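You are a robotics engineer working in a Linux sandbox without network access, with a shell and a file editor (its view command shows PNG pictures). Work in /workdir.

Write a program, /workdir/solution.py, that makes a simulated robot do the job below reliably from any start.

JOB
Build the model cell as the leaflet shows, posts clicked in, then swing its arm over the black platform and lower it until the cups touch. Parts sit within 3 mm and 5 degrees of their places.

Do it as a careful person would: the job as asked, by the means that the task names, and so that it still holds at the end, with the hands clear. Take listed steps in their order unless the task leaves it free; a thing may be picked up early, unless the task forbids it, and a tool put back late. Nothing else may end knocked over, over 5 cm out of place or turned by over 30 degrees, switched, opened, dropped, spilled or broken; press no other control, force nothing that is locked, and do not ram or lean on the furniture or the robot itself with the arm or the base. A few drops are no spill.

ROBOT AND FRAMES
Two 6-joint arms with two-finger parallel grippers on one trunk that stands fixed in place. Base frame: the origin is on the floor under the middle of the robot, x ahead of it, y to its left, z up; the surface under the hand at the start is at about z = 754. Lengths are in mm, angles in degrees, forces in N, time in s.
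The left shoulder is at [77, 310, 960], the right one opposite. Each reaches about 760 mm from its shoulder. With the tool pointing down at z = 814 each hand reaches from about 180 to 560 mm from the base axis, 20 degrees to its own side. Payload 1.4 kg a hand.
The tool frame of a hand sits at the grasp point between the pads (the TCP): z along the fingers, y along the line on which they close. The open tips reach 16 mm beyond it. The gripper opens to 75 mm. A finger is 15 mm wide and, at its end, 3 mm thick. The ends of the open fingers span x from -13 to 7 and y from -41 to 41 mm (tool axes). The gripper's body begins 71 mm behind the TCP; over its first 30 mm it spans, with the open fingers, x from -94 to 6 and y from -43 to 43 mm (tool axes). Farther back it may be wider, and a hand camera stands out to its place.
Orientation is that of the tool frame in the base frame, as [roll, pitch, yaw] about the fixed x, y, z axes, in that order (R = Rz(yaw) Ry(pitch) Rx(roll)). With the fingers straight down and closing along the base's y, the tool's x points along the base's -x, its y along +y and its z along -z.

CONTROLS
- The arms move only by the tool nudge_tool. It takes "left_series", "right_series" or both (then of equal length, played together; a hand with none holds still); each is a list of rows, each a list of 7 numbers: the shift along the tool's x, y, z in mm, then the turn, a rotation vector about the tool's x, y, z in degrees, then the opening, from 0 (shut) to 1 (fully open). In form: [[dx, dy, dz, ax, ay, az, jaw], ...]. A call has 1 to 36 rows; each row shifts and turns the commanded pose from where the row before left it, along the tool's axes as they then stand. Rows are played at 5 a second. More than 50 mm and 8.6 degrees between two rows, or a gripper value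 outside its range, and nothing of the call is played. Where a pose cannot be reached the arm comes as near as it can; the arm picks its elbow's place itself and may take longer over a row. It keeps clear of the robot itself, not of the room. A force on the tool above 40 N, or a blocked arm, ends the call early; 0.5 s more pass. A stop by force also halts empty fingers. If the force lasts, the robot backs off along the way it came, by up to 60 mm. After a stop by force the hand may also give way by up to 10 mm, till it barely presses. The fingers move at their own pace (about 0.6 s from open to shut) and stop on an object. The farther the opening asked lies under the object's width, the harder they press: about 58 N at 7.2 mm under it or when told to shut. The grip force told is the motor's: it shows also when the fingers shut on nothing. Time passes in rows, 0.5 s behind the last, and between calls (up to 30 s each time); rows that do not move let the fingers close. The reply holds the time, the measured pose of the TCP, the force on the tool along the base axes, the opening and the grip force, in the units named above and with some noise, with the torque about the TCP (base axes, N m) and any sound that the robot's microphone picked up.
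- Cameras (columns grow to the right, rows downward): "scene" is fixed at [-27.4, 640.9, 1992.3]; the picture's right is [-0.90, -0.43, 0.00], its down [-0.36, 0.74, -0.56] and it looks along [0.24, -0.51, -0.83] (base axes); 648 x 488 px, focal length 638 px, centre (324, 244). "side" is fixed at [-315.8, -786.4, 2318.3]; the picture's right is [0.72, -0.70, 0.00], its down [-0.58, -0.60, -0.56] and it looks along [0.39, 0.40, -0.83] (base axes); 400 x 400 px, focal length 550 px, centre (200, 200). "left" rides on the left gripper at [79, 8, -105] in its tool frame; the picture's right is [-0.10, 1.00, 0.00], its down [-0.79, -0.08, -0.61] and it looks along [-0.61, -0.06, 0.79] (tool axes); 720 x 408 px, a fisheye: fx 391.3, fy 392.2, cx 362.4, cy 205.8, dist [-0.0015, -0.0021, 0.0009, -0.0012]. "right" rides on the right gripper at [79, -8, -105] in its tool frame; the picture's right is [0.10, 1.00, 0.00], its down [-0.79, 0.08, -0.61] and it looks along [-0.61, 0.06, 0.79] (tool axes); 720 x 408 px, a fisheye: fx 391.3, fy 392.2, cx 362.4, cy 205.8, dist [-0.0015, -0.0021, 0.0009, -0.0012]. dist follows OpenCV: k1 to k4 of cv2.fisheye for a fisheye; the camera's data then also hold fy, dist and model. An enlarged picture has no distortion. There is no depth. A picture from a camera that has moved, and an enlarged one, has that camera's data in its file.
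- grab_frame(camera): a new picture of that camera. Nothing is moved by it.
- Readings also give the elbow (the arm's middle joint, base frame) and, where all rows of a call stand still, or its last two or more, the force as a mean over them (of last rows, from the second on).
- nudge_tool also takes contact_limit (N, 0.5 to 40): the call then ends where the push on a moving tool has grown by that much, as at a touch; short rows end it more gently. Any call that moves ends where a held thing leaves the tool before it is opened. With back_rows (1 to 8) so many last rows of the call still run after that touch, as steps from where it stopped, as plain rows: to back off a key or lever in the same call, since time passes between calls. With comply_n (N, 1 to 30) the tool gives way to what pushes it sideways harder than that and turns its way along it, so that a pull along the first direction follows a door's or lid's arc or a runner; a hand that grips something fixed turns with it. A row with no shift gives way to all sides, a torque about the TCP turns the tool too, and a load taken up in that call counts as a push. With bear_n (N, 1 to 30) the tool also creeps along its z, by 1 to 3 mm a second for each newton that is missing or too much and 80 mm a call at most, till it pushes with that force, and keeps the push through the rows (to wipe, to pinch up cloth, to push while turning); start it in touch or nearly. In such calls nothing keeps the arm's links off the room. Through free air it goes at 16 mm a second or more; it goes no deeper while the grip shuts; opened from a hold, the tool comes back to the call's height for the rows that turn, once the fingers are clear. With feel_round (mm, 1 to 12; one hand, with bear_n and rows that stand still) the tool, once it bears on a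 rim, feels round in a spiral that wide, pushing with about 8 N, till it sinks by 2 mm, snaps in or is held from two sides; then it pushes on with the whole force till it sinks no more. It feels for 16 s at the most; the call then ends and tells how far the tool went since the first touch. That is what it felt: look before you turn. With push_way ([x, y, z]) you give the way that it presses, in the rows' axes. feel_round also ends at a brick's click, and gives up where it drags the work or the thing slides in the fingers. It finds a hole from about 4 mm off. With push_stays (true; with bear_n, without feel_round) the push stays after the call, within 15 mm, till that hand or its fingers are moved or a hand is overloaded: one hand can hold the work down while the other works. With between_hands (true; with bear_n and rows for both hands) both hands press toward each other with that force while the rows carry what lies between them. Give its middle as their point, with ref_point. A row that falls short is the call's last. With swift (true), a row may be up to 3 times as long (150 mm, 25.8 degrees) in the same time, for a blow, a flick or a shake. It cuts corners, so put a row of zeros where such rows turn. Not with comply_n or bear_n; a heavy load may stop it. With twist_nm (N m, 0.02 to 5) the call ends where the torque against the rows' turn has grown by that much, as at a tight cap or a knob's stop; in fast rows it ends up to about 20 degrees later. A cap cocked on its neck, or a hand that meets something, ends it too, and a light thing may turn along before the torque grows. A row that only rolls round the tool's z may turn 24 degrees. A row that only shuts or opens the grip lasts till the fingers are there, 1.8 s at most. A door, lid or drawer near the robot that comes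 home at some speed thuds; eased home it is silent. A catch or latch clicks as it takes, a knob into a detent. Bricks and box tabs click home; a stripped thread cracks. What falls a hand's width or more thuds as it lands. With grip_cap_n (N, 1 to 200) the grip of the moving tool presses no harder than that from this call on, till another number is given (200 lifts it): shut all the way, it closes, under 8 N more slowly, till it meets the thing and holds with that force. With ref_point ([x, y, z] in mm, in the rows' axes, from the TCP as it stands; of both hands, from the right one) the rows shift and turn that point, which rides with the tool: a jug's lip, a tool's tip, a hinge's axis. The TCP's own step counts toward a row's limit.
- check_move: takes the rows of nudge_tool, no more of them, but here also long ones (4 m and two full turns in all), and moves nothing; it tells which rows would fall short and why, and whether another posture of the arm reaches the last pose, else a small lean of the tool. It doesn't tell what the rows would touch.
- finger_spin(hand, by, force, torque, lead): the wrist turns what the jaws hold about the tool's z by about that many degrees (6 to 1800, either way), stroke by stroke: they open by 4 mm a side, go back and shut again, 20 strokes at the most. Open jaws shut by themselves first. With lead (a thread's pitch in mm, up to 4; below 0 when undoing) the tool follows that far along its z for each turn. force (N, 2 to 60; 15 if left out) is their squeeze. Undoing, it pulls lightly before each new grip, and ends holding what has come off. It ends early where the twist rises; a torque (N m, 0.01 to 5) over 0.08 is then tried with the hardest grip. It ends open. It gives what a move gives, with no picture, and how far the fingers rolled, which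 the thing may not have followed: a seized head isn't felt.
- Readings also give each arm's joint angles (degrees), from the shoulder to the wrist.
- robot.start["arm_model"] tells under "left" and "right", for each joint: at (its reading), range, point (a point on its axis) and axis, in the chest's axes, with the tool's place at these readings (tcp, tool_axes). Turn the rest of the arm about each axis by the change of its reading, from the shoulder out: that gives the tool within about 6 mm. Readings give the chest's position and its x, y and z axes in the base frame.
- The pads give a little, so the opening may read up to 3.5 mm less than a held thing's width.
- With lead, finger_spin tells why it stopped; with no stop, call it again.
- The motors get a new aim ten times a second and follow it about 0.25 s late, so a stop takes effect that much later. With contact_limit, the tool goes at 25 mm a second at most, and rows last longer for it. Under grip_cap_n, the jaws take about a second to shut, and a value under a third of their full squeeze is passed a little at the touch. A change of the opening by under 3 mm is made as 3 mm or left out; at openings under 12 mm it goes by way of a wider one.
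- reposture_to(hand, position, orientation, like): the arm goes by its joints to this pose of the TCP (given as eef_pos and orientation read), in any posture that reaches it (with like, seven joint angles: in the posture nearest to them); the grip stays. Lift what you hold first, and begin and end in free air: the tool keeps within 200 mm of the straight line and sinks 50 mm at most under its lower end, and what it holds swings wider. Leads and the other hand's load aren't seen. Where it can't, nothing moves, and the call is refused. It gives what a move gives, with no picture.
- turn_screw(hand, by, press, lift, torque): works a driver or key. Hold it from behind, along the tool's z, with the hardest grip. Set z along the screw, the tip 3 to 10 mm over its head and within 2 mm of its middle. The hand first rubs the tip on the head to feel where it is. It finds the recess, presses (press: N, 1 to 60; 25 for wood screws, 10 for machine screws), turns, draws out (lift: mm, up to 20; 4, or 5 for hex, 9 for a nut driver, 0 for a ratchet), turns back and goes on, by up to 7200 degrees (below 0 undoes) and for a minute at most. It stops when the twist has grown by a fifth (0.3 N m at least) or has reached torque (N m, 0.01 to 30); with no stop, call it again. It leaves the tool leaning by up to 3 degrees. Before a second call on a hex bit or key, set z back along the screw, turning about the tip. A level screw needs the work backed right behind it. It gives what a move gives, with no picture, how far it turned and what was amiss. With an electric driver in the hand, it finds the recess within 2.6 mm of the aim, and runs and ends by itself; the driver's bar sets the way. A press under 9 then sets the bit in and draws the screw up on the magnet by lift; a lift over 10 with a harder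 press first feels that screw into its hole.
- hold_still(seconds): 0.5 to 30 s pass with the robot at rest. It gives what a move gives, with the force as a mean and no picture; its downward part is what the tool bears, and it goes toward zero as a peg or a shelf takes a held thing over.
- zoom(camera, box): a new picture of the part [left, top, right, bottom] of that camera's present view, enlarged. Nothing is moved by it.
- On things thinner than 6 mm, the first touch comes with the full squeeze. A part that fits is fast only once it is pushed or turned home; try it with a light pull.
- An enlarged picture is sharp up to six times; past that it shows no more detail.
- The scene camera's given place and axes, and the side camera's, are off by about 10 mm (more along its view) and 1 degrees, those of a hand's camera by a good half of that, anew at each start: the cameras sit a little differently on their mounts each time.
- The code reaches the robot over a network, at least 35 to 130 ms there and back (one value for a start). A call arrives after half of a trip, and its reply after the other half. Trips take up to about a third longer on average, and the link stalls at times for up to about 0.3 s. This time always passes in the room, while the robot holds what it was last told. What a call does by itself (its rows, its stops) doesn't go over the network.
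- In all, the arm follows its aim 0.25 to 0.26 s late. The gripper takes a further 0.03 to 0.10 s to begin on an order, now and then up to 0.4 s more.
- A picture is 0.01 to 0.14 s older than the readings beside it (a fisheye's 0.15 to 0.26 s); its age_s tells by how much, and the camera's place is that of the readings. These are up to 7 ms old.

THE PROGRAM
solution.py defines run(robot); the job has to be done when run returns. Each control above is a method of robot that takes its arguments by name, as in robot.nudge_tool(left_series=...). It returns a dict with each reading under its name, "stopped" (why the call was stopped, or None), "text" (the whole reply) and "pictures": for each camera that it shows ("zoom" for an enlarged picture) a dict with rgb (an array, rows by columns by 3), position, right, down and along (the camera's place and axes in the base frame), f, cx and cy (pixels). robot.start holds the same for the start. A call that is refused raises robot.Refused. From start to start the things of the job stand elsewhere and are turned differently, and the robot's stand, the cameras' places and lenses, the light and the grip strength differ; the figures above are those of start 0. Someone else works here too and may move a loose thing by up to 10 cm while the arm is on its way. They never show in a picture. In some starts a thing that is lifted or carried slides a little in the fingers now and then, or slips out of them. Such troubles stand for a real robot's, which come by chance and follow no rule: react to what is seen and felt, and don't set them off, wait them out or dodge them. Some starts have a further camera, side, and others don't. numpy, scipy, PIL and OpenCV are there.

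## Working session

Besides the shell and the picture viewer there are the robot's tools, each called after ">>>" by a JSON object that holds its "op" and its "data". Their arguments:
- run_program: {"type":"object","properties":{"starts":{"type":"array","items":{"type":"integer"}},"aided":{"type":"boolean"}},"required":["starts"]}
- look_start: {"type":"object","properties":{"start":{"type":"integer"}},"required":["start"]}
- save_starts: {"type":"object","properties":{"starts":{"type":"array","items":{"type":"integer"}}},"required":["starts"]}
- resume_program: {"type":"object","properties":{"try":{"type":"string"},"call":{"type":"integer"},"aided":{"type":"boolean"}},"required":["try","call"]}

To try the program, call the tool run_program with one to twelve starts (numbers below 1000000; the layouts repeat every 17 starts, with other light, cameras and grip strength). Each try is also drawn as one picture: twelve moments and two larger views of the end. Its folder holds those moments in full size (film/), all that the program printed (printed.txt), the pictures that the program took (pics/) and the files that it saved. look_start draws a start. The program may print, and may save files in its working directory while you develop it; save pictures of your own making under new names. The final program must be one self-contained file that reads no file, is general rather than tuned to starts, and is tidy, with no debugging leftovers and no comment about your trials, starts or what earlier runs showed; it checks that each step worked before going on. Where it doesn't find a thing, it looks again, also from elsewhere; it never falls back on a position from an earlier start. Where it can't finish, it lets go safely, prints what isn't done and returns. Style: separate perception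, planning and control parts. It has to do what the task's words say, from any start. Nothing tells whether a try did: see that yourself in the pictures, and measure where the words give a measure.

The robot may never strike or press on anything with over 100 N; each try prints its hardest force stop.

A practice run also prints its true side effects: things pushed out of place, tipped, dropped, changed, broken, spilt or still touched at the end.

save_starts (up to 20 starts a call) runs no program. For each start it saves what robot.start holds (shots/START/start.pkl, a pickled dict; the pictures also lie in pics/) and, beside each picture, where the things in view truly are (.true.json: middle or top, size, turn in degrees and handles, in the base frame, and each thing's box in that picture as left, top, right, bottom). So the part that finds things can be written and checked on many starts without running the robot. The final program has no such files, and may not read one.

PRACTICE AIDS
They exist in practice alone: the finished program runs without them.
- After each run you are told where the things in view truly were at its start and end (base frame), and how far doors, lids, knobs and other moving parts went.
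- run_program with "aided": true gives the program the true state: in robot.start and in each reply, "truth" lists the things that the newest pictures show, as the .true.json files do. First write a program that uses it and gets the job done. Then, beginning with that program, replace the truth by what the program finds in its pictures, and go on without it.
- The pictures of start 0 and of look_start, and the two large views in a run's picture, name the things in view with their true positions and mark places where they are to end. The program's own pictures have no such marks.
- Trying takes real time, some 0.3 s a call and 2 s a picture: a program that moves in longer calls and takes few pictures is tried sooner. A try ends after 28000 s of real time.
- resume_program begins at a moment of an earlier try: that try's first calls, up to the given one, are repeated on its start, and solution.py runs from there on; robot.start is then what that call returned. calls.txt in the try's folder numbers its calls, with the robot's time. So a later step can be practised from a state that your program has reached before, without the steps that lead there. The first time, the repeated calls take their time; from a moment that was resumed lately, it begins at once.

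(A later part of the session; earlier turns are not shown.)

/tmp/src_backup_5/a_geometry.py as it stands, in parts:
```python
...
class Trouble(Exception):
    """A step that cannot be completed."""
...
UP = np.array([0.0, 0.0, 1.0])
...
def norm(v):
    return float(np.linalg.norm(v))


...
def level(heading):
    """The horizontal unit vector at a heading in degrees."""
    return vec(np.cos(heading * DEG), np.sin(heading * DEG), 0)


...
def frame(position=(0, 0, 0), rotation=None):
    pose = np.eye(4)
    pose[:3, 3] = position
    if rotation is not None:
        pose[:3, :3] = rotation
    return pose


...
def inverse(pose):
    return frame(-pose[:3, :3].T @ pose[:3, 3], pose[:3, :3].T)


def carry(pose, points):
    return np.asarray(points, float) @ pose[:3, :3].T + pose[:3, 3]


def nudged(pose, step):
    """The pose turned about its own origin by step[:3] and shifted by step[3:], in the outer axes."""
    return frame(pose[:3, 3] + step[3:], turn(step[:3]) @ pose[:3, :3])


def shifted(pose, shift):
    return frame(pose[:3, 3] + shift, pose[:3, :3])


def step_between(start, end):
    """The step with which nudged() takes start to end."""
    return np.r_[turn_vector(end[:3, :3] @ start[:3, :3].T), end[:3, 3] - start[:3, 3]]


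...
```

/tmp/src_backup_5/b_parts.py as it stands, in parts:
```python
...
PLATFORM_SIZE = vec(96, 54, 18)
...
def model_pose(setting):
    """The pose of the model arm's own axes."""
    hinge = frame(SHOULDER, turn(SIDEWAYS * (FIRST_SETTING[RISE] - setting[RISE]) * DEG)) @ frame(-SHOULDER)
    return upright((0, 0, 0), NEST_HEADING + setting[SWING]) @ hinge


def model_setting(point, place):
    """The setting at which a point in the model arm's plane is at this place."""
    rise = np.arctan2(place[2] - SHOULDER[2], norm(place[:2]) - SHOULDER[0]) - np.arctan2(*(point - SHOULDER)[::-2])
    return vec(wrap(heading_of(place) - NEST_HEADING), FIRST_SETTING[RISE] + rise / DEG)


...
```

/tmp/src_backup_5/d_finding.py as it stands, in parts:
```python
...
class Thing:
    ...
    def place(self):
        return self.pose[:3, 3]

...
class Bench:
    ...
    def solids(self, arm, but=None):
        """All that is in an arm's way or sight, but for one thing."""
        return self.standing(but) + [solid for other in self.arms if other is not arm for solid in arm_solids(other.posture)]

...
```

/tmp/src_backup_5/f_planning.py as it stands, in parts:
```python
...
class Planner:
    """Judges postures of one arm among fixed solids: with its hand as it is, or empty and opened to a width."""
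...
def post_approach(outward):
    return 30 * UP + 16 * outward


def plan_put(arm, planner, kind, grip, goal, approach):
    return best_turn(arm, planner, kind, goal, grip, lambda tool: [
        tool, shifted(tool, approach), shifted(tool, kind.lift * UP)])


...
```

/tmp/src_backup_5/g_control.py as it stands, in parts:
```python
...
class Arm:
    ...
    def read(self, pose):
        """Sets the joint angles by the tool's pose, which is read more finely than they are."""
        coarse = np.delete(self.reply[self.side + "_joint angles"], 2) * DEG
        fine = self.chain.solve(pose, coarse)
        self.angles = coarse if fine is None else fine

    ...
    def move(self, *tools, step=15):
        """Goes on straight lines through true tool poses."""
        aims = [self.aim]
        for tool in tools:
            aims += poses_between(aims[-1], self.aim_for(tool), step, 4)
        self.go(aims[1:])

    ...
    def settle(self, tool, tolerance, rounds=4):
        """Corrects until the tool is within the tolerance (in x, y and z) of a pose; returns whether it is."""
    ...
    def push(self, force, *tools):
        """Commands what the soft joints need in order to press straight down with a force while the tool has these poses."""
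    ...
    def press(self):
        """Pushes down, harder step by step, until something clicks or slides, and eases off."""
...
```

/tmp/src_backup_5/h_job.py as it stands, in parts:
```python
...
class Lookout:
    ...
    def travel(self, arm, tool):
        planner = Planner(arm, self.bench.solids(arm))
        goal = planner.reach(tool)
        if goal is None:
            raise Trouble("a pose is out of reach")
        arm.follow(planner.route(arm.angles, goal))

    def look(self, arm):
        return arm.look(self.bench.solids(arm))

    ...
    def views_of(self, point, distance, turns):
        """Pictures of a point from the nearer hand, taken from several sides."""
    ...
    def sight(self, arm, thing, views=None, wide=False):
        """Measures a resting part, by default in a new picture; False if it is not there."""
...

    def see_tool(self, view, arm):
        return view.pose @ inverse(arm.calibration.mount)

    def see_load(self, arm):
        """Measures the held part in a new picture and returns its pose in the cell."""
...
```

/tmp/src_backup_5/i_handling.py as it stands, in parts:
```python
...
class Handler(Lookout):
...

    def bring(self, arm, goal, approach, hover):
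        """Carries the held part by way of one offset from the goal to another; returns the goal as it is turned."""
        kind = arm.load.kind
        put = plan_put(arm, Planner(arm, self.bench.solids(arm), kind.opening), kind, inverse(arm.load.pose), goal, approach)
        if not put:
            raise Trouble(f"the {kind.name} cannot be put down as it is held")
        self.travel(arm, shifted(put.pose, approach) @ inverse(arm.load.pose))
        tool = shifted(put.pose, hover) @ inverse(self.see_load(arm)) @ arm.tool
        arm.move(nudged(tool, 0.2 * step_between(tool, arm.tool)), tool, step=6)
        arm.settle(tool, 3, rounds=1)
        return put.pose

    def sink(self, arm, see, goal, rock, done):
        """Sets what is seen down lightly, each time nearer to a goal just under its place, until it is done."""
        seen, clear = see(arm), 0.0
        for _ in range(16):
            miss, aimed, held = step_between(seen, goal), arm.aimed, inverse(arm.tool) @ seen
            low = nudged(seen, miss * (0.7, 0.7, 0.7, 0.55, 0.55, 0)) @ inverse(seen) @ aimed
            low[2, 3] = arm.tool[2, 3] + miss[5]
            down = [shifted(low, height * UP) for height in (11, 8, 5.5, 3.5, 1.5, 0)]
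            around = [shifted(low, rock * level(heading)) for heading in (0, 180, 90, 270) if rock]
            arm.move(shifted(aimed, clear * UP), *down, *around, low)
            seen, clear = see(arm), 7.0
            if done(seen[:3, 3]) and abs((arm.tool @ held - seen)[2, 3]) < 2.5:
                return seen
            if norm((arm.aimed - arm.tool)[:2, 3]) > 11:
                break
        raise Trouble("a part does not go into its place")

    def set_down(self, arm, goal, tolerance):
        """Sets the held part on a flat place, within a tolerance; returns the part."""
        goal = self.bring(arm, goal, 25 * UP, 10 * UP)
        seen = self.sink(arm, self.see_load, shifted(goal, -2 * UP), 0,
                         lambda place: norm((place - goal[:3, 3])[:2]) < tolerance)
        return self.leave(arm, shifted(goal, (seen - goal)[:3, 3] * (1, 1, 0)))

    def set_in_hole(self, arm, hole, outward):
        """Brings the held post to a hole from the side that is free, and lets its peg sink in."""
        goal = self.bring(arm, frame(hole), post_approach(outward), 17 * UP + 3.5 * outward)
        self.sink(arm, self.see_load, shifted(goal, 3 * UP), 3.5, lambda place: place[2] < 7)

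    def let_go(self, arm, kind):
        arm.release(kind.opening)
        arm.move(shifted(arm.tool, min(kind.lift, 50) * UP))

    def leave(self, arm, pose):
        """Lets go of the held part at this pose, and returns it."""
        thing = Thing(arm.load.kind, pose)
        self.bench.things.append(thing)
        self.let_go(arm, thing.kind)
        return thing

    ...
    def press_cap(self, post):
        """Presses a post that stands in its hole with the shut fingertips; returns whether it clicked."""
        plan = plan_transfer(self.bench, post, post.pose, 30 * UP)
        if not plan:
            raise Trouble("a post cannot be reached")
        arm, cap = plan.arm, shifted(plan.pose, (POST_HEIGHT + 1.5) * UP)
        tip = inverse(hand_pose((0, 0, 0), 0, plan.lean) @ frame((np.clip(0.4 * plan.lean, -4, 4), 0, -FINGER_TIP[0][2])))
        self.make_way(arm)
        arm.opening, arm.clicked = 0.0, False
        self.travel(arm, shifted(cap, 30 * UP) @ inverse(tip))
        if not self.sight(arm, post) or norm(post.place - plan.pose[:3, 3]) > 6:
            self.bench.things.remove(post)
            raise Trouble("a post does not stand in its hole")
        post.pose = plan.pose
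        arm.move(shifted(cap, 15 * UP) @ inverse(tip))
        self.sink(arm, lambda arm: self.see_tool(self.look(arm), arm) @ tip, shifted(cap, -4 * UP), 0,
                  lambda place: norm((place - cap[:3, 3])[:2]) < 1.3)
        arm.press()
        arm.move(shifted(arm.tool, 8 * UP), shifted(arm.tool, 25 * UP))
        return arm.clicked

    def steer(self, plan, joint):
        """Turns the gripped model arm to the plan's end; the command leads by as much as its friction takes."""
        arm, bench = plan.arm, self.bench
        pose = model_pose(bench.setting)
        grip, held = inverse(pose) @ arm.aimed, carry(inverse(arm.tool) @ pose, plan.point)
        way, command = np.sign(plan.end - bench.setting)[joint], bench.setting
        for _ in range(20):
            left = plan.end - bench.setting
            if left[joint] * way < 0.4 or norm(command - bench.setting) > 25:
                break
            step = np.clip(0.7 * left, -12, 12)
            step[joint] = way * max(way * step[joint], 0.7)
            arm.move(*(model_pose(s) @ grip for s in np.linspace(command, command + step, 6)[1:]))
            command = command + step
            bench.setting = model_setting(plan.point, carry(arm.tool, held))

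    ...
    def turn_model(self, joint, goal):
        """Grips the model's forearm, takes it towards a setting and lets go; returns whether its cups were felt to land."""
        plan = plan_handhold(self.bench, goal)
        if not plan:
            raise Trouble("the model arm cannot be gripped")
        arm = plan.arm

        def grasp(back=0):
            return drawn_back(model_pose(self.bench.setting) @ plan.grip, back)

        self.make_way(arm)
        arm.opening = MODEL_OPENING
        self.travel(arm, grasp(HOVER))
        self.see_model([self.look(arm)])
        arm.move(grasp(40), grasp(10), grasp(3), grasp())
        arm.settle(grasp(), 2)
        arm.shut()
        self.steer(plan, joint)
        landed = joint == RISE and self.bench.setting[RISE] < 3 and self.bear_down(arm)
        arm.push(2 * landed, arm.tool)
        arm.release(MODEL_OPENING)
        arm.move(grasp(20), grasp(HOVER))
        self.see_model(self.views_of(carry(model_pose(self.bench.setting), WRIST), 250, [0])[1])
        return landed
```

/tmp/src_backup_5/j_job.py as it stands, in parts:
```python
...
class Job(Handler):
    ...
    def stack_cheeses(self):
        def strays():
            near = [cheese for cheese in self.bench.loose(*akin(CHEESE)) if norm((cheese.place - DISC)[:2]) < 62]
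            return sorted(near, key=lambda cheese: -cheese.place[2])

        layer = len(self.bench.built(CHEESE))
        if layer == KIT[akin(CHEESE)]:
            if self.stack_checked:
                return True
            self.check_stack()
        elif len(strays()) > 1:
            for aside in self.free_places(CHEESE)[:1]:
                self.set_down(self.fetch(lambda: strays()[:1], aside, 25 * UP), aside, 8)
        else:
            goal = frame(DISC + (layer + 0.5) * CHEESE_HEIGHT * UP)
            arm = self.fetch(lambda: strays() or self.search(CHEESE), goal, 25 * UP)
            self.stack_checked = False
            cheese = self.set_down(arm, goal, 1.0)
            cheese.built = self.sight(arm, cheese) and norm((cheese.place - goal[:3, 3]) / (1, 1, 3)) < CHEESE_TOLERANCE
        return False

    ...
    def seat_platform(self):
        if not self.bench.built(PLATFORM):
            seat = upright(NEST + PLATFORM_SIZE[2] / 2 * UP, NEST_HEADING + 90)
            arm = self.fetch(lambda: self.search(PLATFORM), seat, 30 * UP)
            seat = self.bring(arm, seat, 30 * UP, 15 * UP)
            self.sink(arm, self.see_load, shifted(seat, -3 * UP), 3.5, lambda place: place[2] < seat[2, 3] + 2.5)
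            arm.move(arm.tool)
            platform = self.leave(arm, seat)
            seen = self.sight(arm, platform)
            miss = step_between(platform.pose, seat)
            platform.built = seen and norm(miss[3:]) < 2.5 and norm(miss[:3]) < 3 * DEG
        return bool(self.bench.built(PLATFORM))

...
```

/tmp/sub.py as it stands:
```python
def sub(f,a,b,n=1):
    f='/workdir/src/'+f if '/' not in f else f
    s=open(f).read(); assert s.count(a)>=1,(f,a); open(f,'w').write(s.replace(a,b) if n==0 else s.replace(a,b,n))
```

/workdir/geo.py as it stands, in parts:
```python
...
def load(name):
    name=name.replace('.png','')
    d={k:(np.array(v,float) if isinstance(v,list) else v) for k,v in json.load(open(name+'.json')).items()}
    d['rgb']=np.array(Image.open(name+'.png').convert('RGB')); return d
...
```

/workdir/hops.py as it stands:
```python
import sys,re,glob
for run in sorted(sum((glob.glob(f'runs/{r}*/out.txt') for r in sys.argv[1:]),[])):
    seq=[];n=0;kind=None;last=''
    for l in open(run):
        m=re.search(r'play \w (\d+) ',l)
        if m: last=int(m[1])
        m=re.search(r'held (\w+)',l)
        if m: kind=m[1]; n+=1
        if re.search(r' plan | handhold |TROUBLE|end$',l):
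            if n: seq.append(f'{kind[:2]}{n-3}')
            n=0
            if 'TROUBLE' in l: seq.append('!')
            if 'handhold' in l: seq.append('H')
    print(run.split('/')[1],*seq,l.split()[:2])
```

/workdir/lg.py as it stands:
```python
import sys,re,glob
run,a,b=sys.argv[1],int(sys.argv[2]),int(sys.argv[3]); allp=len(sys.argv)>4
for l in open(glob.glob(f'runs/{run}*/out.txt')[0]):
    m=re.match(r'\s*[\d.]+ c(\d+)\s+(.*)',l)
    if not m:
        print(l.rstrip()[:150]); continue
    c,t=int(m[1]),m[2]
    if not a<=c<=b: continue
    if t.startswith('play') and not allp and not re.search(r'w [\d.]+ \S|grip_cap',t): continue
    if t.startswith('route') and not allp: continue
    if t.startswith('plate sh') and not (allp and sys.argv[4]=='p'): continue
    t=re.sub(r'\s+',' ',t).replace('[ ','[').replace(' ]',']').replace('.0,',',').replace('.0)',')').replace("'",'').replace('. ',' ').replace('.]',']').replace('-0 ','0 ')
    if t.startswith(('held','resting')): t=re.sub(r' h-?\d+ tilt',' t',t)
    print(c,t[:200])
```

```bash
cd /workdir && python3 - <<'E'
from sub import sub
s=open('src/i_handling.py').read()
a=s.index('    def bring(self'); b=s.index('    def let_go(self')
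new='''    def bring(self, arm, goal, approach, hover):
        """Carries the held part by way of one offset from the goal to another; returns the goal as it is turned."""
        kind = arm.load.kind
        put = plan_put(arm, Planner(arm, self.bench.solids(arm), kind.opening), kind, inverse(arm.load.pose), goal, approach)
        if not put:
            raise Trouble(f"the {kind.name} cannot be put down as it is held")
        self.travel(arm, shifted(put.pose, approach) @ inverse(arm.load.pose))
        tool = shifted(put.pose, hover) @ inverse(self.see_load(arm)) @ arm.tool
        arm.move(nudged(tool, 0.2 * step_between(tool, arm.tool)), tool, step=6)
        arm.settle(tool, 3, rounds=1)
        return put.pose

    def sink(self, arm, see, goal, rock, done, tries=4):
        """Sets what is seen down lightly, each time nearer to a goal just under its place; lifts it if that fails."""
        seen, clear = see(arm), 0.0
        for _ in range(tries):
            miss, aimed, held = step_between(seen, goal), arm.aimed, inverse(arm.tool) @ seen
            low = nudged(seen, miss * (0.7, 0.7, 0.7, 0.55, 0.55, 0)) @ inverse(seen) @ aimed
            low[2, 3] = arm.tool[2, 3] + miss[5]
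            down = [shifted(low, height * UP) for height in (11, 8, 5.5, 3.5, 1.5, 0)]
            around = [shifted(low, rock * level(heading)) for heading in (0, 180, 90, 270) if rock]
            arm.move(shifted(aimed, clear * UP), *down, *around, low)
            seen, clear = see(arm), 7.0
            if done(seen[:3, 3]) and abs((arm.tool @ held - seen)[2, 3]) < 2.5:
                return True
            if norm((arm.aimed - arm.tool)[:2, 3]) > 11:
                break
        arm.move(arm.tool, shifted(arm.tool, 16 * UP), step=5)
        return False

    def put(self, arm, goal, approach, hover, depth, rock, done):
        """Brings the held part and sinks it until it is done; a fresh start from above shows anew how it is held."""
        for _ in range(4):
            pose = self.bring(arm, goal, approach, hover)
            if self.sink(arm, self.see_load, shifted(pose, -depth * UP), rock, done):
                return pose
        raise Trouble(f"the {arm.load.kind.name} does not go into its place")

    def set_down(self, arm, goal, tolerance):
        """Sets the held part on a flat place, within a tolerance; returns the part."""
        pose = self.put(arm, goal, 25 * UP, 10 * UP, 2, 0, lambda place: norm((place - goal[:3, 3])[:2]) < tolerance)
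        return self.leave(arm, shifted(pose, (arm.tool @ arm.load.pose - pose)[:3, 3] * (1, 1, 0)))

    def set_in_hole(self, arm, hole, outward):
        """Brings the held post to a hole from the side that is free, and lets its peg sink in."""
        self.put(arm, frame(hole), post_approach(outward), 17 * UP + 3.5 * outward, -3, 3.5, lambda place: place[2] < 7)

'''
open('src/i_handling.py','w').write(s[:a]+new+s[b:])
sub('i_handling.py','''        self.sink(arm, lambda arm: self.see_tool(self.look(arm), arm) @ tip, shifted(cap, -4 * UP), 0,
                  lambda place: norm((place - cap[:3, 3])[:2]) < 1.3)
        arm.press()
''','''        if self.sink(arm, lambda arm: self.see_tool(self.look(arm), arm) @ tip, shifted(cap, -4 * UP), 0,
                     lambda place: norm((place - cap[:3, 3])[:2]) < 1.3, tries=8):
            arm.press()
''')
sub('i_handling.py','''carry(inverse(arm.tool) @ pose, plan.point)
''','''carry(inverse(arm.tool) @ pose, plan.point) * (1, 0, 1)
        bench.setting = model_setting(plan.point, carry(arm.tool, held))
''')
sub('i_handling.py','''        way, command = np.sign(plan.end - bench.setting)[joint], bench.setting
''','''        way = np.sign(plan.end - command)[joint]
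''')
sub('i_handling.py','''        pose = model_pose(bench.setting)
        grip,''','''        pose, command = model_pose(bench.setting), bench.setting
        grip,''')
sub('i_handling.py','left[joint] * way < 0.4','left[joint] * way < 0.2')
sub('i_handling.py','arm.push(2 * landed, arm.tool)','arm.move(shifted(arm.tool, -2.5 * landed * UP))')
sub('j_job.py','''            seat = self.bring(arm, seat, 30 * UP, 15 * UP)
            self.sink(arm, self.see_load, shifted(seat, -3 * UP), 3.5, lambda place: place[2] < seat[2, 3] + 2.5)
''','''            seat = self.put(arm, seat, 30 * UP, 15 * UP, 3, 3.5, lambda place: place[2] < PLATFORM_SIZE[2] / 2 + 2.5)
''')
sub('j_job.py','seen = self.sight(arm, platform)','seen = self.verify(arm, platform)')
sub('j_job.py','cheese.built = self.sight(arm, cheese) and','cheese.built = self.verify(arm, cheese) and')
sub('h_job.py','''    def see_tool(self''','''    def verify(self, arm, thing):
        """Measures a part that was just put down, from elsewhere if it does not show well from where the hand is."""
        if self.sight(arm, thing):
            return True
        arm, views = self.views_of(thing.place, 260, (-40, 40))
        return self.sight(arm, thing, views)

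    def see_tool(self''')
E
grep -n "def steer" -A 18 src/i_handling.py; ./build.sh
```

```text
182:    def steer(self, plan, joint):
183-        """Turns the gripped model arm to the plan's end; the command leads by as much as its friction takes."""
184-        arm, bench = plan.arm, self.bench
185-        pose, command = model_pose(bench.setting), bench.setting
186-        grip, held = inverse(pose) @ arm.aimed, carry(inverse(arm.tool) @ pose, plan.point) * (1, 0, 1)
187-        bench.setting = model_setting(plan.point, carry(arm.tool, held))
188-        way = np.sign(plan.end - command)[joint]
189-        for _ in range(20):
190-            left = plan.end - bench.setting
191-            if left[joint] * way < 0.2 or norm(command - bench.setting) > 25:
192-                break
193-            step = np.clip(0.7 * left, -12, 12)
194-            step[joint] = way * max(way * step[joint], 0.7)
195-            arm.move(*(model_pose(s) @ grip for s in np.linspace(command, command + step, 6)[1:]))
196-            command = command + step
197-            bench.setting = model_setting(plan.point, carry(arm.tool, held))
198-
199-    def bear_down(self, arm):
200-        """Lowers the gripped model arm until it yields no more; returns whether it came to rest on something."""
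2295 solution.py
```

>>> {"op": "run_program", "data": {"starts": [19,24,25,26,27,28,29,30,31,32,33,17], "aided": true}}

```text
start 19: the program ran to its end; ended at 597 s after 300 calls; force stops 0; side effects: none; picture: runs/029_start19/film.png
truly, at the start (base frame, mm): model platform middle [299.0, -464.0, 749.0], turned -131.0 degrees; model cheese middle [571.0, 146.0, 755.0], turned -88.0 degrees; model cheese middle [326.0, 213.0, 755.0], turned 40.0 degrees; model cheese middle [236.0, 265.0, 755.0], turned -63.0 degrees; magazine post middle [490.0, 218.0, 808.0], turned -90.0 degrees; magazine post middle [490.0, 170.0, 808.0], turned -90.0 degrees; magazine post middle [490.0, 122.0, 808.0], turned -90.0 degrees; model arm middle [458.0, -146.0, 907.0], turned to 35.0 degrees (shut -6.0, open 40.0); model arm turret middle [446.0, -115.0, 803.0], turned to 70.0 degrees (shut -25.0, open 85.0); model cell leaflet middle [709.0, -128.0, 873.0], turned -103.0 degrees
truly, at the end (base frame, mm): model platform middle [353.0, -243.0, 763.0], turned -128.0 degrees; model cheese middle [370.0, -5.0, 799.0], turned -29.0 degrees; model cheese middle [371.0, -5.0, 769.0], turned 130.0 degrees; model cheese middle [371.0, -5.0, 829.0], turned -3.0 degrees; magazine post middle [353.0, -34.0, 809.0], turned -15.0 degrees; magazine post middle [353.0, 24.0, 809.0], turned -45.0 degrees; magazine post middle [403.0, -5.0, 809.0], turned -164.0 degrees; model arm middle [401.0, -184.0, 884.0], turned to -0.1 degrees (shut -6.0, open 40.0); model arm turret middle [454.0, -122.0, 803.0], turned to 1.9 degrees (shut -25.0, open 85.0)
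truly, parts that move: model arm turns from -6 (shut) to 40 (open) degrees: 35 at the start, -0.1 to 35.7 on the way, -0.1 at the end; model arm turret turns from -25 (shut) to 85 (open) degrees: 70 at the start, 1.1 to 70.6 on the way, 1.9 at the end
The cell is built and its arm is lowered.

start 24: the program ran to its end; ended at 567 s after 278 calls; force stops 0; side effects: none; picture: runs/029_start24/film.png
truly, at the start (base frame, mm): model platform middle [582.0, -358.0, 749.0], turned 32.0 degrees; model cheese middle [391.0, 260.0, 755.0], turned -148.0 degrees; model cheese middle [295.0, 79.0, 755.0], turned -2.0 degrees; model cheese middle [323.0, 382.0, 755.0], turned 11.0 degrees; magazine post middle [540.0, 268.0, 808.0], turned -90.0 degrees; magazine post middle [540.0, 220.0, 808.0], turned -90.0 degrees; magazine post middle [540.0, 172.0, 808.0], turned -90.0 degrees; model arm middle [508.0, -96.0, 907.0], turned to 35.0 degrees (shut -6.0, open 40.0); model arm turret middle [496.0, -65.0, 803.0], turned to 70.0 degrees (shut -25.0, open 85.0)
truly, at the end (base frame, mm): model platform middle [403.0, -193.0, 763.0], turned 52.0 degrees; model cheese middle [420.0, 45.0, 769.0], turned -58.0 degrees; model cheese middle [420.0, 44.0, 829.0], turned 14.0 degrees; model cheese middle [421.0, 46.0, 799.0], turned 86.0 degrees; magazine post middle [403.0, 74.0, 809.0], turned -150.0 degrees; magazine post middle [403.0, 16.0, 809.0], turned -16.0 degrees; magazine post middle [453.0, 45.0, 809.0], turned -167.0 degrees; model arm middle [451.0, -134.0, 884.0], turned to -0.1 degrees (shut -6.0, open 40.0)
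truly, parts that move: model arm turns from -6 (shut) to 40 (open) degrees: 35 at the start, -0.1 to 35.3 on the way, -0.1 at the end; model arm turret turns from -25 (shut) to 85 (open) degrees: 70 at the start, 0.7 to 70 on the way, 1.4 at the end
The cell is built and its arm is lowered.

start 25: the program ran to its end; ended at 744 s after 380 calls; force stops 0; side effects: none; picture: runs/029_start25/film.png
truly, at the start (base frame, mm): model platform middle [462.0, -355.0, 749.0], turned 40.0 degrees; model cheese middle [335.0, 272.0, 755.0], turned -42.0 degrees; model cheese middle [459.0, 315.0, 755.0], turned -61.0 degrees; model cheese middle [640.0, 230.0, 755.0], turned 53.0 degrees; magazine post middle [540.0, 318.0, 808.0], turned -90.0 degrees; magazine post middle [540.0, 270.0, 808.0], turned -90.0 degrees; magazine post middle [540.0, 222.0, 808.0], turned -90.0 degrees; model arm middle [508.0, -46.0, 907.0], turned to 35.0 degrees (shut -6.0, open 40.0); model arm turret middle [496.0, -15.0, 803.0], turned to 70.0 degrees (shut -25.0, open 85.0)
truly, at the end (base frame, mm): model platform middle [462.0, -355.0, 749.0], turned 40.0 degrees; model cheese middle [420.0, 96.0, 769.0], turned 33.0 degrees; model cheese middle [420.0, 95.0, 799.0], turned -61.0 degrees; model cheese middle [419.0, 95.0, 829.0], turned 8.0 degrees; magazine post middle [423.0, 217.0, 746.0], turned -120.0 degrees; magazine post middle [403.0, 124.0, 809.0], turned -150.0 degrees; magazine post middle [453.0, 95.0, 809.0], turned -179.0 degrees; model arm turret middle [496.0, -15.0, 803.0], turned to 70.0 degrees (shut -25.0, open 85.0); model arm middle [508.0, -46.0, 907.0], turned to 35.0 degrees (shut -6.0, open 40.0)
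truly, parts that move: model arm turns from -6 (shut) to 40 (open) degrees: 35 at the start, 35 to 35 on the way, 35 at the end; model arm turret turns from -25 (shut) to 85 (open) degrees: 70 at the start, 70 to 70 on the way, 70 at the end
c160 the left arm did not get through its move
c216 no part for the next step could be picked up
c274 the left arm did not get through its move
CRASH RuntimeError('dev cap')

start 26: the program ran to its end; ended at 501 s after 242 calls; force stops 0; side effects: none; picture: runs/029_start26/film.png
truly, at the start (base frame, mm): model platform middle [359.0, -409.0, 749.0], turned 46.0 degrees; model cheese middle [568.0, 232.0, 755.0], turned 18.0 degrees; model cheese middle [395.0, 167.0, 755.0], turned -136.0 degrees; model cheese middle [296.0, 110.0, 755.0], turned 142.0 degrees; magazine post middle [490.0, 218.0, 808.0], turned -90.0 degrees; magazine post middle [490.0, 170.0, 808.0], turned -90.0 degrees; magazine post middle [490.0, 122.0, 808.0], turned -90.0 degrees; model arm middle [458.0, -146.0, 907.0], turned to 35.0 degrees (shut -6.0, open 40.0); model arm turret middle [446.0, -115.0, 803.0], turned to 70.0 degrees (shut -25.0, open 85.0)
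truly, at the end (base frame, mm): model platform middle [352.0, -243.0, 763.0], turned 52.0 degrees; model cheese middle [371.0, -4.0, 829.0], turned 3.0 degrees; model cheese middle [370.0, -5.0, 799.0], turned 179.0 degrees; model cheese middle [370.0, -4.0, 769.0], turned 113.0 degrees; magazine post middle [353.0, 24.0, 809.0], turned -120.0 degrees; magazine post middle [403.0, -5.0, 809.0], turned -150.0 degrees; magazine post middle [353.0, -34.0, 809.0], turned -32.0 degrees; model arm middle [400.0, -183.0, 884.0], turned to -0.1 degrees (shut -6.0, open 40.0)
truly, parts that move: model arm turns from -6 (shut) to 40 (open) degrees: 35 at the start, -0.1 to 35 on the way, -0.1 at the end; model arm turret turns from -25 (shut) to 85 (open) degrees: 70 at the start, -0.8 to 70.1 on the way, 0.4 at the end
The cell is built and its arm is lowered.

start 27: the program ran to its end; ended at 653 s after 380 calls; force stops 0; side effects: cell cheese is still touched; picture: runs/029_start27/film.png
truly, at the start (base frame, mm): model platform middle [311.0, -483.0, 749.0], turned -175.0 degrees; model cheese middle [374.0, 119.0, 755.0], turned -38.0 degrees; model cheese middle [279.0, 183.0, 755.0], turned -173.0 degrees; model cheese middle [225.0, 62.0, 755.0], turned -52.0 degrees; magazine post middle [490.0, 218.0, 808.0], turned -90.0 degrees; magazine post middle [490.0, 170.0, 808.0], turned -90.0 degrees; magazine post middle [490.0, 122.0, 808.0], turned -90.0 degrees; model arm middle [458.0, -146.0, 907.0], turned to 35.0 degrees (shut -6.0, open 40.0); model arm turret middle [446.0, -115.0, 803.0], turned to 70.0 degrees (shut -25.0, open 85.0)
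truly, at the end (base frame, mm): model platform middle [311.0, -483.0, 749.0], turned -175.0 degrees; model cheese middle [372.0, -1.0, 769.0], turned 97.0 degrees; model cheese middle [372.0, -5.0, 829.0], turned 95.0 degrees; model cheese middle [382.0, 15.0, 799.0], turned -25.0 degrees; magazine post middle [490.0, 218.0, 808.0], turned -90.0 degrees; magazine post middle [490.0, 170.0, 808.0], turned -90.0 degrees; magazine post middle [490.0, 122.0, 808.0], turned -90.0 degrees; model arm turret middle [446.0, -115.0, 803.0], turned to 70.0 degrees (shut -25.0, open 85.0); model arm middle [458.0, -146.0, 907.0], turned to 35.0 degrees (shut -6.0, open 40.0); model cell leaflet middle [762.0, -65.0, 873.0], turned -75.0 degrees
truly, parts that move: model arm turns from -6 (shut) to 40 (open) degrees: 35 at the start, 35 to 35 on the way, 35 at the end; model arm turret turns from -25 (shut) to 85 (open) degrees: 70 at the start, 70 to 70 on the way, 70 at the end
CRASH RuntimeError('dev cap')

start 28: the program ran to its end; ended at 461 s after 230 calls; force stops 0; side effects: none; picture: runs/029_start28/film.png
truly, at the start (base frame, mm): model platform middle [383.0, -317.0, 749.0], turned 34.0 degrees; model cheese middle [290.0, 34.0, 755.0], turned 9.0 degrees; model cheese middle [399.0, 359.0, 755.0], turned 103.0 degrees; model cheese middle [644.0, 280.0, 755.0], turned -180.0 degrees; magazine post middle [540.0, 318.0, 808.0], turned -90.0 degrees; magazine post middle [540.0, 270.0, 808.0], turned -90.0 degrees; magazine post middle [540.0, 222.0, 808.0], turned -90.0 degrees; model arm middle [508.0, -46.0, 907.0], turned to 35.0 degrees (shut -6.0, open 40.0); model arm turret middle [496.0, -15.0, 803.0], turned to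 70.0 degrees (shut -25.0, open 85.0)
truly, at the end (base frame, mm): model platform middle [403.0, -143.0, 763.0], turned 52.0 degrees; model cheese middle [420.0, 96.0, 769.0], turned 130.0 degrees; model cheese middle [420.0, 95.0, 799.0], turned 163.0 degrees; model cheese middle [420.0, 95.0, 829.0], turned -163.0 degrees; magazine post middle [403.0, 124.0, 809.0], turned -150.0 degrees; magazine post middle [403.0, 66.0, 809.0], turned -14.0 degrees; magazine post middle [453.0, 95.0, 809.0], turned 150.0 degrees
truly, parts that move: model arm turns from -6 (shut) to 40 (open) degrees: 35 at the start, -0.1 to 35.3 on the way, -0.1 at the end; model arm turret turns from -25 (shut) to 85 (open) degrees: 70 at the start, 0 to 70 on the way, 0.8 at the end
The cell is built and its arm is lowered.

start 29: the program ran to its end; ended at 485 s after 233 calls; force stops 1, the hardest at 45 N; side effects: none; picture: runs/029_start29/film.png
truly, at the start (base frame, mm): model platform middle [382.0, -380.0, 749.0], turned 140.0 degrees; model cheese middle [416.0, 373.0, 755.0], turned 146.0 degrees; model cheese middle [313.0, 171.0, 755.0], turned -111.0 degrees; model cheese middle [500.0, 41.0, 755.0], turned -47.0 degrees; magazine post middle [440.0, 268.0, 808.0], turned -90.0 degrees; magazine post middle [440.0, 220.0, 808.0], turned -90.0 degrees; magazine post middle [440.0, 172.0, 808.0], turned -90.0 degrees; model arm middle [408.0, -96.0, 907.0], turned to 35.0 degrees (shut -6.0, open 40.0); model arm turret middle [396.0, -65.0, 803.0], turned to 70.0 degrees (shut -25.0, open 85.0); model cell leaflet middle [691.0, -90.0, 873.0], turned -79.0 degrees
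truly, at the end (base frame, mm): model platform middle [302.0, -193.0, 763.0], turned 52.0 degrees; model cheese middle [320.0, 46.0, 829.0], turned 71.0 degrees; model cheese middle [320.0, 45.0, 769.0], turned -36.0 degrees; model cheese middle [320.0, 46.0, 799.0], turned 13.0 degrees; magazine post middle [303.0, 16.0, 809.0], turned -45.0 degrees; magazine post middle [303.0, 74.0, 809.0], turned -60.0 degrees; magazine post middle [353.0, 45.0, 809.0], turned -165.0 degrees; model arm middle [350.0, -134.0, 884.0], turned to 0.1 degrees (shut -6.0, open 40.0); model arm turret middle [404.0, -72.0, 803.0], turned to 0.8 degrees (shut -25.0, open 85.0); model cell leaflet middle [691.0, -90.0, 873.0], turned -79.0 degrees
truly, parts that move: model arm turns from -6 (shut) to 40 (open) degrees: 35 at the start, -0.1 to 35.2 on the way, 0.1 at the end; model arm turret turns from -25 (shut) to 85 (open) degrees: 70 at the start, -0.6 to 70 on the way, 0.8 at the end
c231 the right arm did not get through its move
c233 no free way for the hand
c233 no free way for the hand
c233 no free way for the hand
c233 no free way for the hand
c233 no free way for the hand
c233 no free way for the hand
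c233 no free way for the hand
c233 no free way for the hand
c233 no free way for the hand
c233 no free way for the hand
c233 no free way for the hand
c233 no free way for the hand
c233 no free way for the hand
c233 no free way for the hand
c233 no free way for the hand
c233 no free way for the hand
c233 no free way for the hand
c233 no free way for the hand
c233 no free way for the hand
c233 no free way for the hand
c233 no free way for the hand
c233 no free way for the hand
c233 no free way for the hand
c233 no free way for the hand
Stopped: no free way for the hand
c233 no free way for the hand
Not done: click the posts in, seat the platform, swing the arm, lower the arm

start 30: the program ran to its end; ended at 492 s after 226 calls; force stops 0; side effects: none; picture: runs/029_start30/film.png
truly, at the start (base frame, mm): model platform middle [399.0, -516.0, 749.0], turned -145.0 degrees; model cheese middle [316.0, 80.0, 755.0], turned -88.0 degrees; model cheese middle [350.0, 269.0, 755.0], turned -104.0 degrees; model cheese middle [561.0, 119.0, 755.0], turned 98.0 degrees; magazine post middle [440.0, 168.0, 808.0], turned -90.0 degrees; magazine post middle [440.0, 120.0, 808.0], turned -90.0 degrees; magazine post middle [440.0, 72.0, 808.0], turned -90.0 degrees; model arm middle [408.0, -196.0, 907.0], turned to 35.0 degrees (shut -6.0, open 40.0); model arm turret middle [396.0, -165.0, 803.0], turned to 70.0 degrees (shut -25.0, open 85.0); model cell leaflet middle [646.0, -274.0, 873.0], turned -76.0 degrees
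truly, at the end (base frame, mm): model platform middle [302.0, -293.0, 763.0], turned -128.0 degrees; model cheese middle [320.0, -55.0, 769.0], turned -89.0 degrees; model cheese middle [319.0, -54.0, 829.0], turned -163.0 degrees; model cheese middle [320.0, -55.0, 799.0], turned 53.0 degrees; magazine post middle [303.0, -84.0, 809.0], turned -30.0 degrees; magazine post middle [303.0, -26.0, 809.0], turned -45.0 degrees; magazine post middle [353.0, -55.0, 809.0], turned -165.0 degrees; model arm middle [350.0, -234.0, 884.0], turned to -0.1 degrees (shut -6.0, open 40.0); model arm turret middle [404.0, -172.0, 803.0], turned to 0.6 degrees (shut -25.0, open 85.0)
truly, parts that move: model arm turns from -6 (shut) to 40 (open) degrees: 35 at the start, -0.1 to 36.2 on the way, -0.1 at the end; model arm turret turns from -25 (shut) to 85 (open) degrees: 70 at the start, 0.3 to 70.3 on the way, 0.6 at the end
The cell is built and its arm is lowered.

start 31: the program ran to its end; ended at 500 s after 245 calls; force stops 0; side effects: none; picture: runs/029_start31/film.png
truly, at the start (base frame, mm): model platform middle [337.0, -279.0, 749.0], turned -87.0 degrees; model cheese middle [242.0, 196.0, 755.0], turned -30.0 degrees; model cheese middle [587.0, 427.0, 755.0], turned -63.0 degrees; model cheese middle [357.0, 411.0, 755.0], turned -123.0 degrees; magazine post middle [490.0, 368.0, 808.0], turned -90.0 degrees; magazine post middle [490.0, 320.0, 808.0], turned -90.0 degrees; magazine post middle [490.0, 272.0, 808.0], turned -90.0 degrees; model arm middle [458.0, 4.0, 907.0], turned to 35.0 degrees (shut -6.0, open 40.0); model arm turret middle [446.0, 35.0, 803.0], turned to 70.0 degrees (shut -25.0, open 85.0); model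 cell leaflet middle [689.0, 82.0, 873.0], turned -80.0 degrees
truly, at the end (base frame, mm): model platform middle [353.0, -93.0, 763.0], turned 52.0 degrees; model cheese middle [370.0, 146.0, 769.0], turned 105.0 degrees; model cheese middle [370.0, 145.0, 829.0], turned -92.0 degrees; model cheese middle [370.0, 145.0, 799.0], turned -63.0 degrees; magazine post middle [353.0, 116.0, 809.0], turned -45.0 degrees; magazine post middle [353.0, 174.0, 809.0], turned -60.0 degrees; magazine post middle [403.0, 145.0, 809.0], turned -149.0 degrees
truly, parts that move: model arm turns from -6 (shut) to 40 (open) degrees: 35 at the start, -0.1 to 36.4 on the way, -0.1 at the end; model arm turret turns from -25 (shut) to 85 (open) degrees: 70 at the start, 1 to 71.9 on the way, 1.4 at the end
The cell is built and its arm is lowered.

start 32: the program ran to its end; ended at 472 s after 233 calls; force stops 0; side effects: none; picture: runs/029_start32/film.png
truly, at the start (base frame, mm): model platform middle [446.0, -501.0, 749.0], turned -117.0 degrees; model cheese middle [254.0, 132.0, 755.0], turned -120.0 degrees; model cheese middle [553.0, 41.0, 755.0], turned -155.0 degrees; model cheese middle [439.0, 308.0, 755.0], turned 79.0 degrees; magazine post middle [490.0, 168.0, 808.0], turned -90.0 degrees; magazine post middle [490.0, 120.0, 808.0], turned -90.0 degrees; magazine post middle [490.0, 72.0, 808.0], turned -90.0 degrees; model arm middle [458.0, -196.0, 907.0], turned to 35.0 degrees (shut -6.0, open 40.0); model arm turret middle [446.0, -165.0, 803.0], turned to 70.0 degrees (shut -25.0, open 85.0); model cell leaflet middle [702.0, -102.0, 873.0], turned -90.0 degrees
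truly, at the end (base frame, mm): model platform middle [352.0, -293.0, 763.0], turned -128.0 degrees; model cheese middle [370.0, -56.0, 799.0], turned -60.0 degrees; model cheese middle [370.0, -54.0, 769.0], turned 145.0 degrees; model cheese middle [369.0, -56.0, 829.0], turned 19.0 degrees; magazine post middle [353.0, -84.0, 809.0], turned -31.0 degrees; magazine post middle [353.0, -26.0, 809.0], turned -90.0 degrees; magazine post middle [403.0, -55.0, 809.0], turned -105.0 degrees; model arm middle [401.0, -234.0, 884.0], turned to -0.1 degrees (shut -6.0, open 40.0); model arm turret middle [454.0, -172.0, 803.0], turned to 1.1 degrees (shut -25.0, open 85.0)
truly, parts that move: model arm turns from -6 (shut) to 40 (open) degrees: 35 at the start, -0.1 to 36.2 on the way, -0.1 at the end; model arm turret turns from -25 (shut) to 85 (open) degrees: 70 at the start, 0.6 to 70.3 on the way, 1.1 at the end
The cell is built and its arm is lowered.

start 33: the program ran to its end; ended at 470 s after 222 calls; force stops 0; side effects: none; picture: runs/029_start33/film.png
truly, at the start (base frame, mm): model platform middle [376.0, -492.0, 749.0], turned 175.0 degrees; model cheese middle [493.0, 287.0, 755.0], turned 66.0 degrees; model cheese middle [307.0, 121.0, 755.0], turned -44.0 degrees; model cheese middle [310.0, 236.0, 755.0], turned -130.0 degrees; magazine post middle [490.0, 168.0, 808.0], turned -90.0 degrees; magazine post middle [490.0, 120.0, 808.0], turned -90.0 degrees; magazine post middle [490.0, 72.0, 808.0], turned -90.0 degrees; model arm middle [458.0, -196.0, 907.0], turned to 35.0 degrees (shut -6.0, open 40.0); model arm turret middle [446.0, -165.0, 803.0], turned to 70.0 degrees (shut -25.0, open 85.0); model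 cell leaflet middle [660.0, -219.0, 873.0], turned -102.0 degrees
truly, at the end (base frame, mm): model platform middle [353.0, -293.0, 763.0], turned -128.0 degrees; model cheese middle [369.0, -55.0, 829.0], turned 6.0 degrees; model cheese middle [370.0, -55.0, 769.0], turned -44.0 degrees; model cheese middle [370.0, -55.0, 799.0], turned -100.0 degrees; magazine post middle [353.0, -84.0, 809.0], turned -15.0 degrees; magazine post middle [353.0, -26.0, 809.0], turned -90.0 degrees; magazine post middle [403.0, -55.0, 809.0], turned -149.0 degrees; model arm middle [401.0, -234.0, 884.0], turned to -0.1 degrees (shut -6.0, open 40.0); model arm turret middle [454.0, -172.0, 803.0], turned to 1.0 degrees (shut -25.0, open 85.0)
truly, parts that move: model arm turns from -6 (shut) to 40 (open) degrees: 35 at the start, -0.1 to 36 on the way, -0.1 at the end; model arm turret turns from -25 (shut) to 85 (open) degrees: 70 at the start, 0.7 to 70 on the way, 1 at the end
The cell is built and its arm is lowered.

start 17: the program ran to its end; ended at 507 s after 246 calls; force stops 0; side effects: cell cheese is still touched; picture: runs/029_start17/film.png
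truly, at the start (base frame, mm): model platform middle [381.0, -465.0, 749.0], turned -178.0 degrees; model cheese middle [195.0, -236.0, 755.0], turned -136.0 degrees; model cheese middle [277.0, 269.0, 755.0], turned 27.0 degrees; model cheese middle [344.0, 83.0, 755.0], turned 153.0 degrees; magazine post middle [440.0, 168.0, 808.0], turned -90.0 degrees; magazine post middle [440.0, 120.0, 808.0], turned -90.0 degrees; magazine post middle [440.0, 72.0, 808.0], turned -90.0 degrees; model arm middle [408.0, -196.0, 907.0], turned to 35.0 degrees (shut -6.0, open 40.0); model arm turret middle [396.0, -165.0, 803.0], turned to 70.0 degrees (shut -25.0, open 85.0); model cell leaflet middle [707.0, -275.0, 873.0], turned -93.0 degrees
truly, at the end (base frame, mm): model platform middle [381.0, -465.0, 749.0], turned -178.0 degrees; model cheese middle [325.0, -52.0, 799.0], turned -60.0 degrees; model cheese middle [325.0, -64.0, 841.0], turned 65.0 degrees; model cheese middle [321.0, -54.0, 769.0], turned 138.0 degrees; magazine post middle [440.0, 168.0, 808.0], turned -90.0 degrees; magazine post middle [440.0, 120.0, 808.0], turned -90.0 degrees; magazine post middle [440.0, 72.0, 808.0], turned -90.0 degrees; model arm turret middle [396.0, -165.0, 803.0], turned to 70.0 degrees (shut -25.0, open 85.0); model arm middle [408.0, -196.0, 907.0], turned to 35.0 degrees (shut -6.0, open 40.0); model cell leaflet middle [707.0, -275.0, 873.0], turned -93.0 degrees
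truly, parts that move: model arm turns from -6 (shut) to 40 (open) degrees: 35 at the start, 35 to 35 on the way, 35 at the end; model arm turret turns from -25 (shut) to 85 (open) degrees: 70 at the start, 70 to 70 on the way, 70 at the end
c180 the cheese does not go into its place
c181 the cheese cannot be put down as it is held
c181 the cheese cannot be put down as it is held
c246 the cheese does not go into its place
CRASH RuntimeError('dev cap')
```

```bash
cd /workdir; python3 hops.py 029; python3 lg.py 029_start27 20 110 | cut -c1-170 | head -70
```

```text
029_start17 ch1 ch4 ch2 ch1 ch22 ! ! ! ch0 ch10 ! ['1166.6', 'c247']
029_start19 ch1 ch1 ch8 po1 po1 po1 pl1 H H H H H H ['1138.6', 'c300']
029_start24 ch1 ch1 ch1 ch1 ch3 po3 po1 po2 pl1 H H ['1169.4', 'c278']
029_start25 ch1 ch3 ch4 po1 po1 th-1 ! ! th-2 ! ['1353.6', 'c381']
029_start26 ch3 ch2 ch2 po1 po1 po1 pl1 H H ['1120.8', 'c242']
029_start27 ch2 ch2 ch1 ch8 ch7 ch8 ch8 ch14 ch13 ch14 ['1498.5', 'c381']
029_start28 ch1 ch1 ch1 po1 po2 po1 pl1 H H ['1043.1', 'c230']
029_start29 ch4 ch1 ch2 po1 po2 po2 pl1 H H ! ! H ! ! H ! ! H ! ! H ! ! H ! ! H ! ! H ! ! H ! ! H ! ! H ! ! H ! ! H ! ! ['1145.6', 'c233']
029_start30 ch1 ch1 ch3 po1 po1 po4 pl1 H H ['1049.9', 'c226']
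029_start31 ch1 ch1 ch1 po1 po2 po1 pl1 H H H H ['1022.0', 'c245']
029_start32 ch4 ch2 ch1 po1 po1 po1 pl1 H H ['920.2', 'c233']
029_start33 ch1 ch1 ch3 po1 po1 po1 pl1 H H ['1097.9', 'c222']
20 stock [(ch, -72, 244), (ch, -164, 304), (ch, -220, 184), (po, 44, 248), (po, 44, 344), (po, 44, 296), (pl, -136, -356)] t35.0
20 plan cheese [-72 244 1] (346, right, 0, -60) t36.6
23 resting cheese [-71.5 244.4 1.2] t [0 -0] d [0 0 0 0.3 0.7 0.2] *1.00/138 1.00/138 0.26/36 TRUE [-71 244 1] -38.0
23 stock [(ch, -71, 244), (ch, -164, 304), (ch, -220, 184), (po, 44, 248), (po, 44, 344), (po, 44, 296), (pl, -136, -356)] t0.1
25 resting cheese [-71.7 244.6 1.5] t [0 -0] d [0 0 0 -0.2 0.2 0.3] *0.96/137 TRUE [-71 244 1] -38.0
31 held cheese [-73 242.1 44.3] t [0.5 0.3] d [0 -0.1 0 0 -0.2 -0.7] *0.84/118 TRUE [-73 242 44] -38.0
33 held cheese [-76.9 120.1 35.3] t [0.5 0.1] d [0 0.1 0 0 0 0] *0.80/112 TRUE [-77 120 35] 97.0
35 held cheese [-75.8 119.7 27.3] t [0.2 -0.4] d [0 0.1 0 0 0.1 -0.1] *0.80/112 TRUE [-76 120 27] 97.0
37 held cheese [-74.5 118.7 15.6] t [0.2 -0] d [0 0.1 0 0 -0.3 0.2] *0.71/100 TRUE [-75 119 15] 97.0
39 held cheese [-74.4 119.7 15.6] t [0.3 -0.1] d [0 0.1 0 0 0.1 -0.1] *0.75/105 TRUE [-75 120 15] 97.0
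43 resting cheese [-74.7 119.8 15.4] t [0 0] d [0 0 0 0.1 0 0.4] *0.94/132 TRUE [-75 120 15] 97.0
43 plan cheese [-220 184 1] (304, right, -10, 60) t14.8
45 resting cheese [-219.9 186.9 1.4] t [0 0] d [0 0 0 0 3.2 0.4] *0.92/123 0.92/123 0.26/36 TRUE [-220 187 1] -52.0
45 stock [(ch, -164, 304), (ch, -220, 187), (po, 44, 248), (po, 44, 344), (po, 44, 296), (pl, -136, -356)] t0.0
47 resting cheese [-220.2 186.7 1.6] t [0 0] d [0 0 0 -0.3 -0.2 0.1] *0.89/118 TRUE [-220 187 1] -52.0
52 held cheese [-220.7 185.3 47.3] t [0 0.1] d [0.1 0.1 0 0.7 1 0.1] *0.79/108 TRUE [-220 185 47] -52.0
54 held cheese [-76.6 119.9 71] t [0 -0.2] d [0 0.1 0 0 0 0] *0.55/75 TRUE [-77 120 71] -22.0
56 held cheese [-77.1 118.5 57.5] t [0.1 -0.2] d [0 0.1 0 0.2 -0.5 0.6] *0.58/80 TRUE [-78 119 57] -22.0
58 held cheese [-76.2 119.8 45.6] t [0.2 -0.3] d [0 0.1 0 -0.1 0.2 -0.3] *0.52/71 TRUE [-77 120 45] -22.0
60 held cheese [-75.1 119.8 45.5] t [0 -0.1] d [0 0 0 0 0.1 -0.1] *0.50/68 TRUE [-75 120 45] -22.0
64 resting cheese [-75.1 120.1 44.8] t [0 0] d [0 0 0 -0.1 0.9 -0.2] *0.92/82 TRUE [-75 120 45] -22.0
64 plan cheese [-164 304 1] (335, left, 10, -60) t7.1
68 resting cheese [-165.7 307.7 0.9] t [0 -0] d [0 0 0 -1.9 4 -0.1] *0.99/140 0.99/140 0.38/53 TRUE [-166 308 1] -173.0
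68 stock [(ch, -166, 308), (po, 44, 248), (po, 44, 344), (po, 44, 296), (pl, -136, -356)] t0.1
70 resting cheese [-166 308 1] t [0 -0] d [0 0 0 -0.2 0.3 0.1] *0.94/131 TRUE [-166 308 1] -173.0
75 held cheese [-168 308.3 50.1] t [0.1 -0.4] d [0 0 0 0.5 -0.8 -0] *0.83/116 TRUE [-168 308 50] -173.0
77 held cheese [-74 120.9 100.4] t [0 0.2] d [-0.1 0 0 0 0 0.1] *0.68/95 TRUE [-74 121 101] -113.0
79 held cheese [-73.9 120.3 86.2] t [0 0.3] d [-0.1 0 0 0.1 0 -0] *0.63/88 TRUE [-74 120 87] -113.0
81 held cheese [-75.1 120.5 74.5] t [0 0.3] d [0 0 0 0.2 0 -0.1] *0.60/84 TRUE [-76 120 75] -113.0
85 resting cheese [-75.8 120.5 74.8] t [0 0] d [0 0 0 -0.5 0.3 -0.2] *0.91/83 TRUE [-76 121 75] -113.0
89 resting cheese [-74.6 120.2 15.9] t [0 0] d [0 0 0 0.1 0.4 0.5] *1.00/91 TRUE [-75 120 15] 97.0
89 resting cheese False t [0 0] d [0 0 0 -2.3 0.2 -0.1] 1.00/8 TRUE [-75 120 45] -22.0
89 resting cheese [-75.8 120.5 74.9] t [0 0] d [0 0 0 0 0 0.1] *0.87/190 TRUE [-76 121 75] -113.0
89 stock [(po, 44, 248), (po, 44, 344), (po, 44, 296), (pl, -136, -356), (ch, -76, 120)] t0.2
89 plan cheese [-76 120 75] (338, right, 10, 45) t5.8
92 resting cheese [-75.6 120.2 75.1] t [0 0] d [0 0 0 0.1 -0.3 0.2] *0.89/91 TRUE [-76 121 75] -113.0
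92 stock [(po, 44, 248), (po, 44, 344), (po, 44, 296), (pl, -136, -356), (ch, -76, 120)] t0.3
94 resting cheese [-75.8 119.9 75.4] t [0 0] d [0 0 0 -0.2 -0.3 0.3] *0.87/92 TRUE [-76 121 75] -113.0
99 held cheese [-77.4 117.4 119.4] t [0.6 0.3] d [0.1 0.1 0 0.6 0.4 -0.6] *0.67/93 TRUE [-77 118 119] -113.0
101 held cheese [-74.7 117.4 75.2] t [-0.2 0.2] d [0 0 0 0.1 0.2 -0.1] 0.50/70 *0.50/69 TRUE [-75 117 75] -83.0
104 held cheese [-74.7 118 75] t [-0.3 -0.1] d [0 0 0 0 0.1 -0.1] *0.49/68 0.49/68 TRUE [-75 118 75] -83.0
106 held cheese [-74.5 118.4 75] t [-0.4 -0.2] d [0 0 0 0 -0.1 0.1] *0.47/66 0.47/66 TRUE [-74 118 75] -83.0
108 held cheese [-74.2 119.2 74.9] t [-0.3 -0.3] d [0 0 0 0 0.2 -0.1] 0.50/69 *0.49/68 TRUE [-74 119 75] -83.0
110 held cheese [-74 119.7 75] t [-0.3 -0.4] d [0 0.1 0 0 0 -0] *0.49/68 0.49/68 TRUE [-74 120 75] -83.0
```

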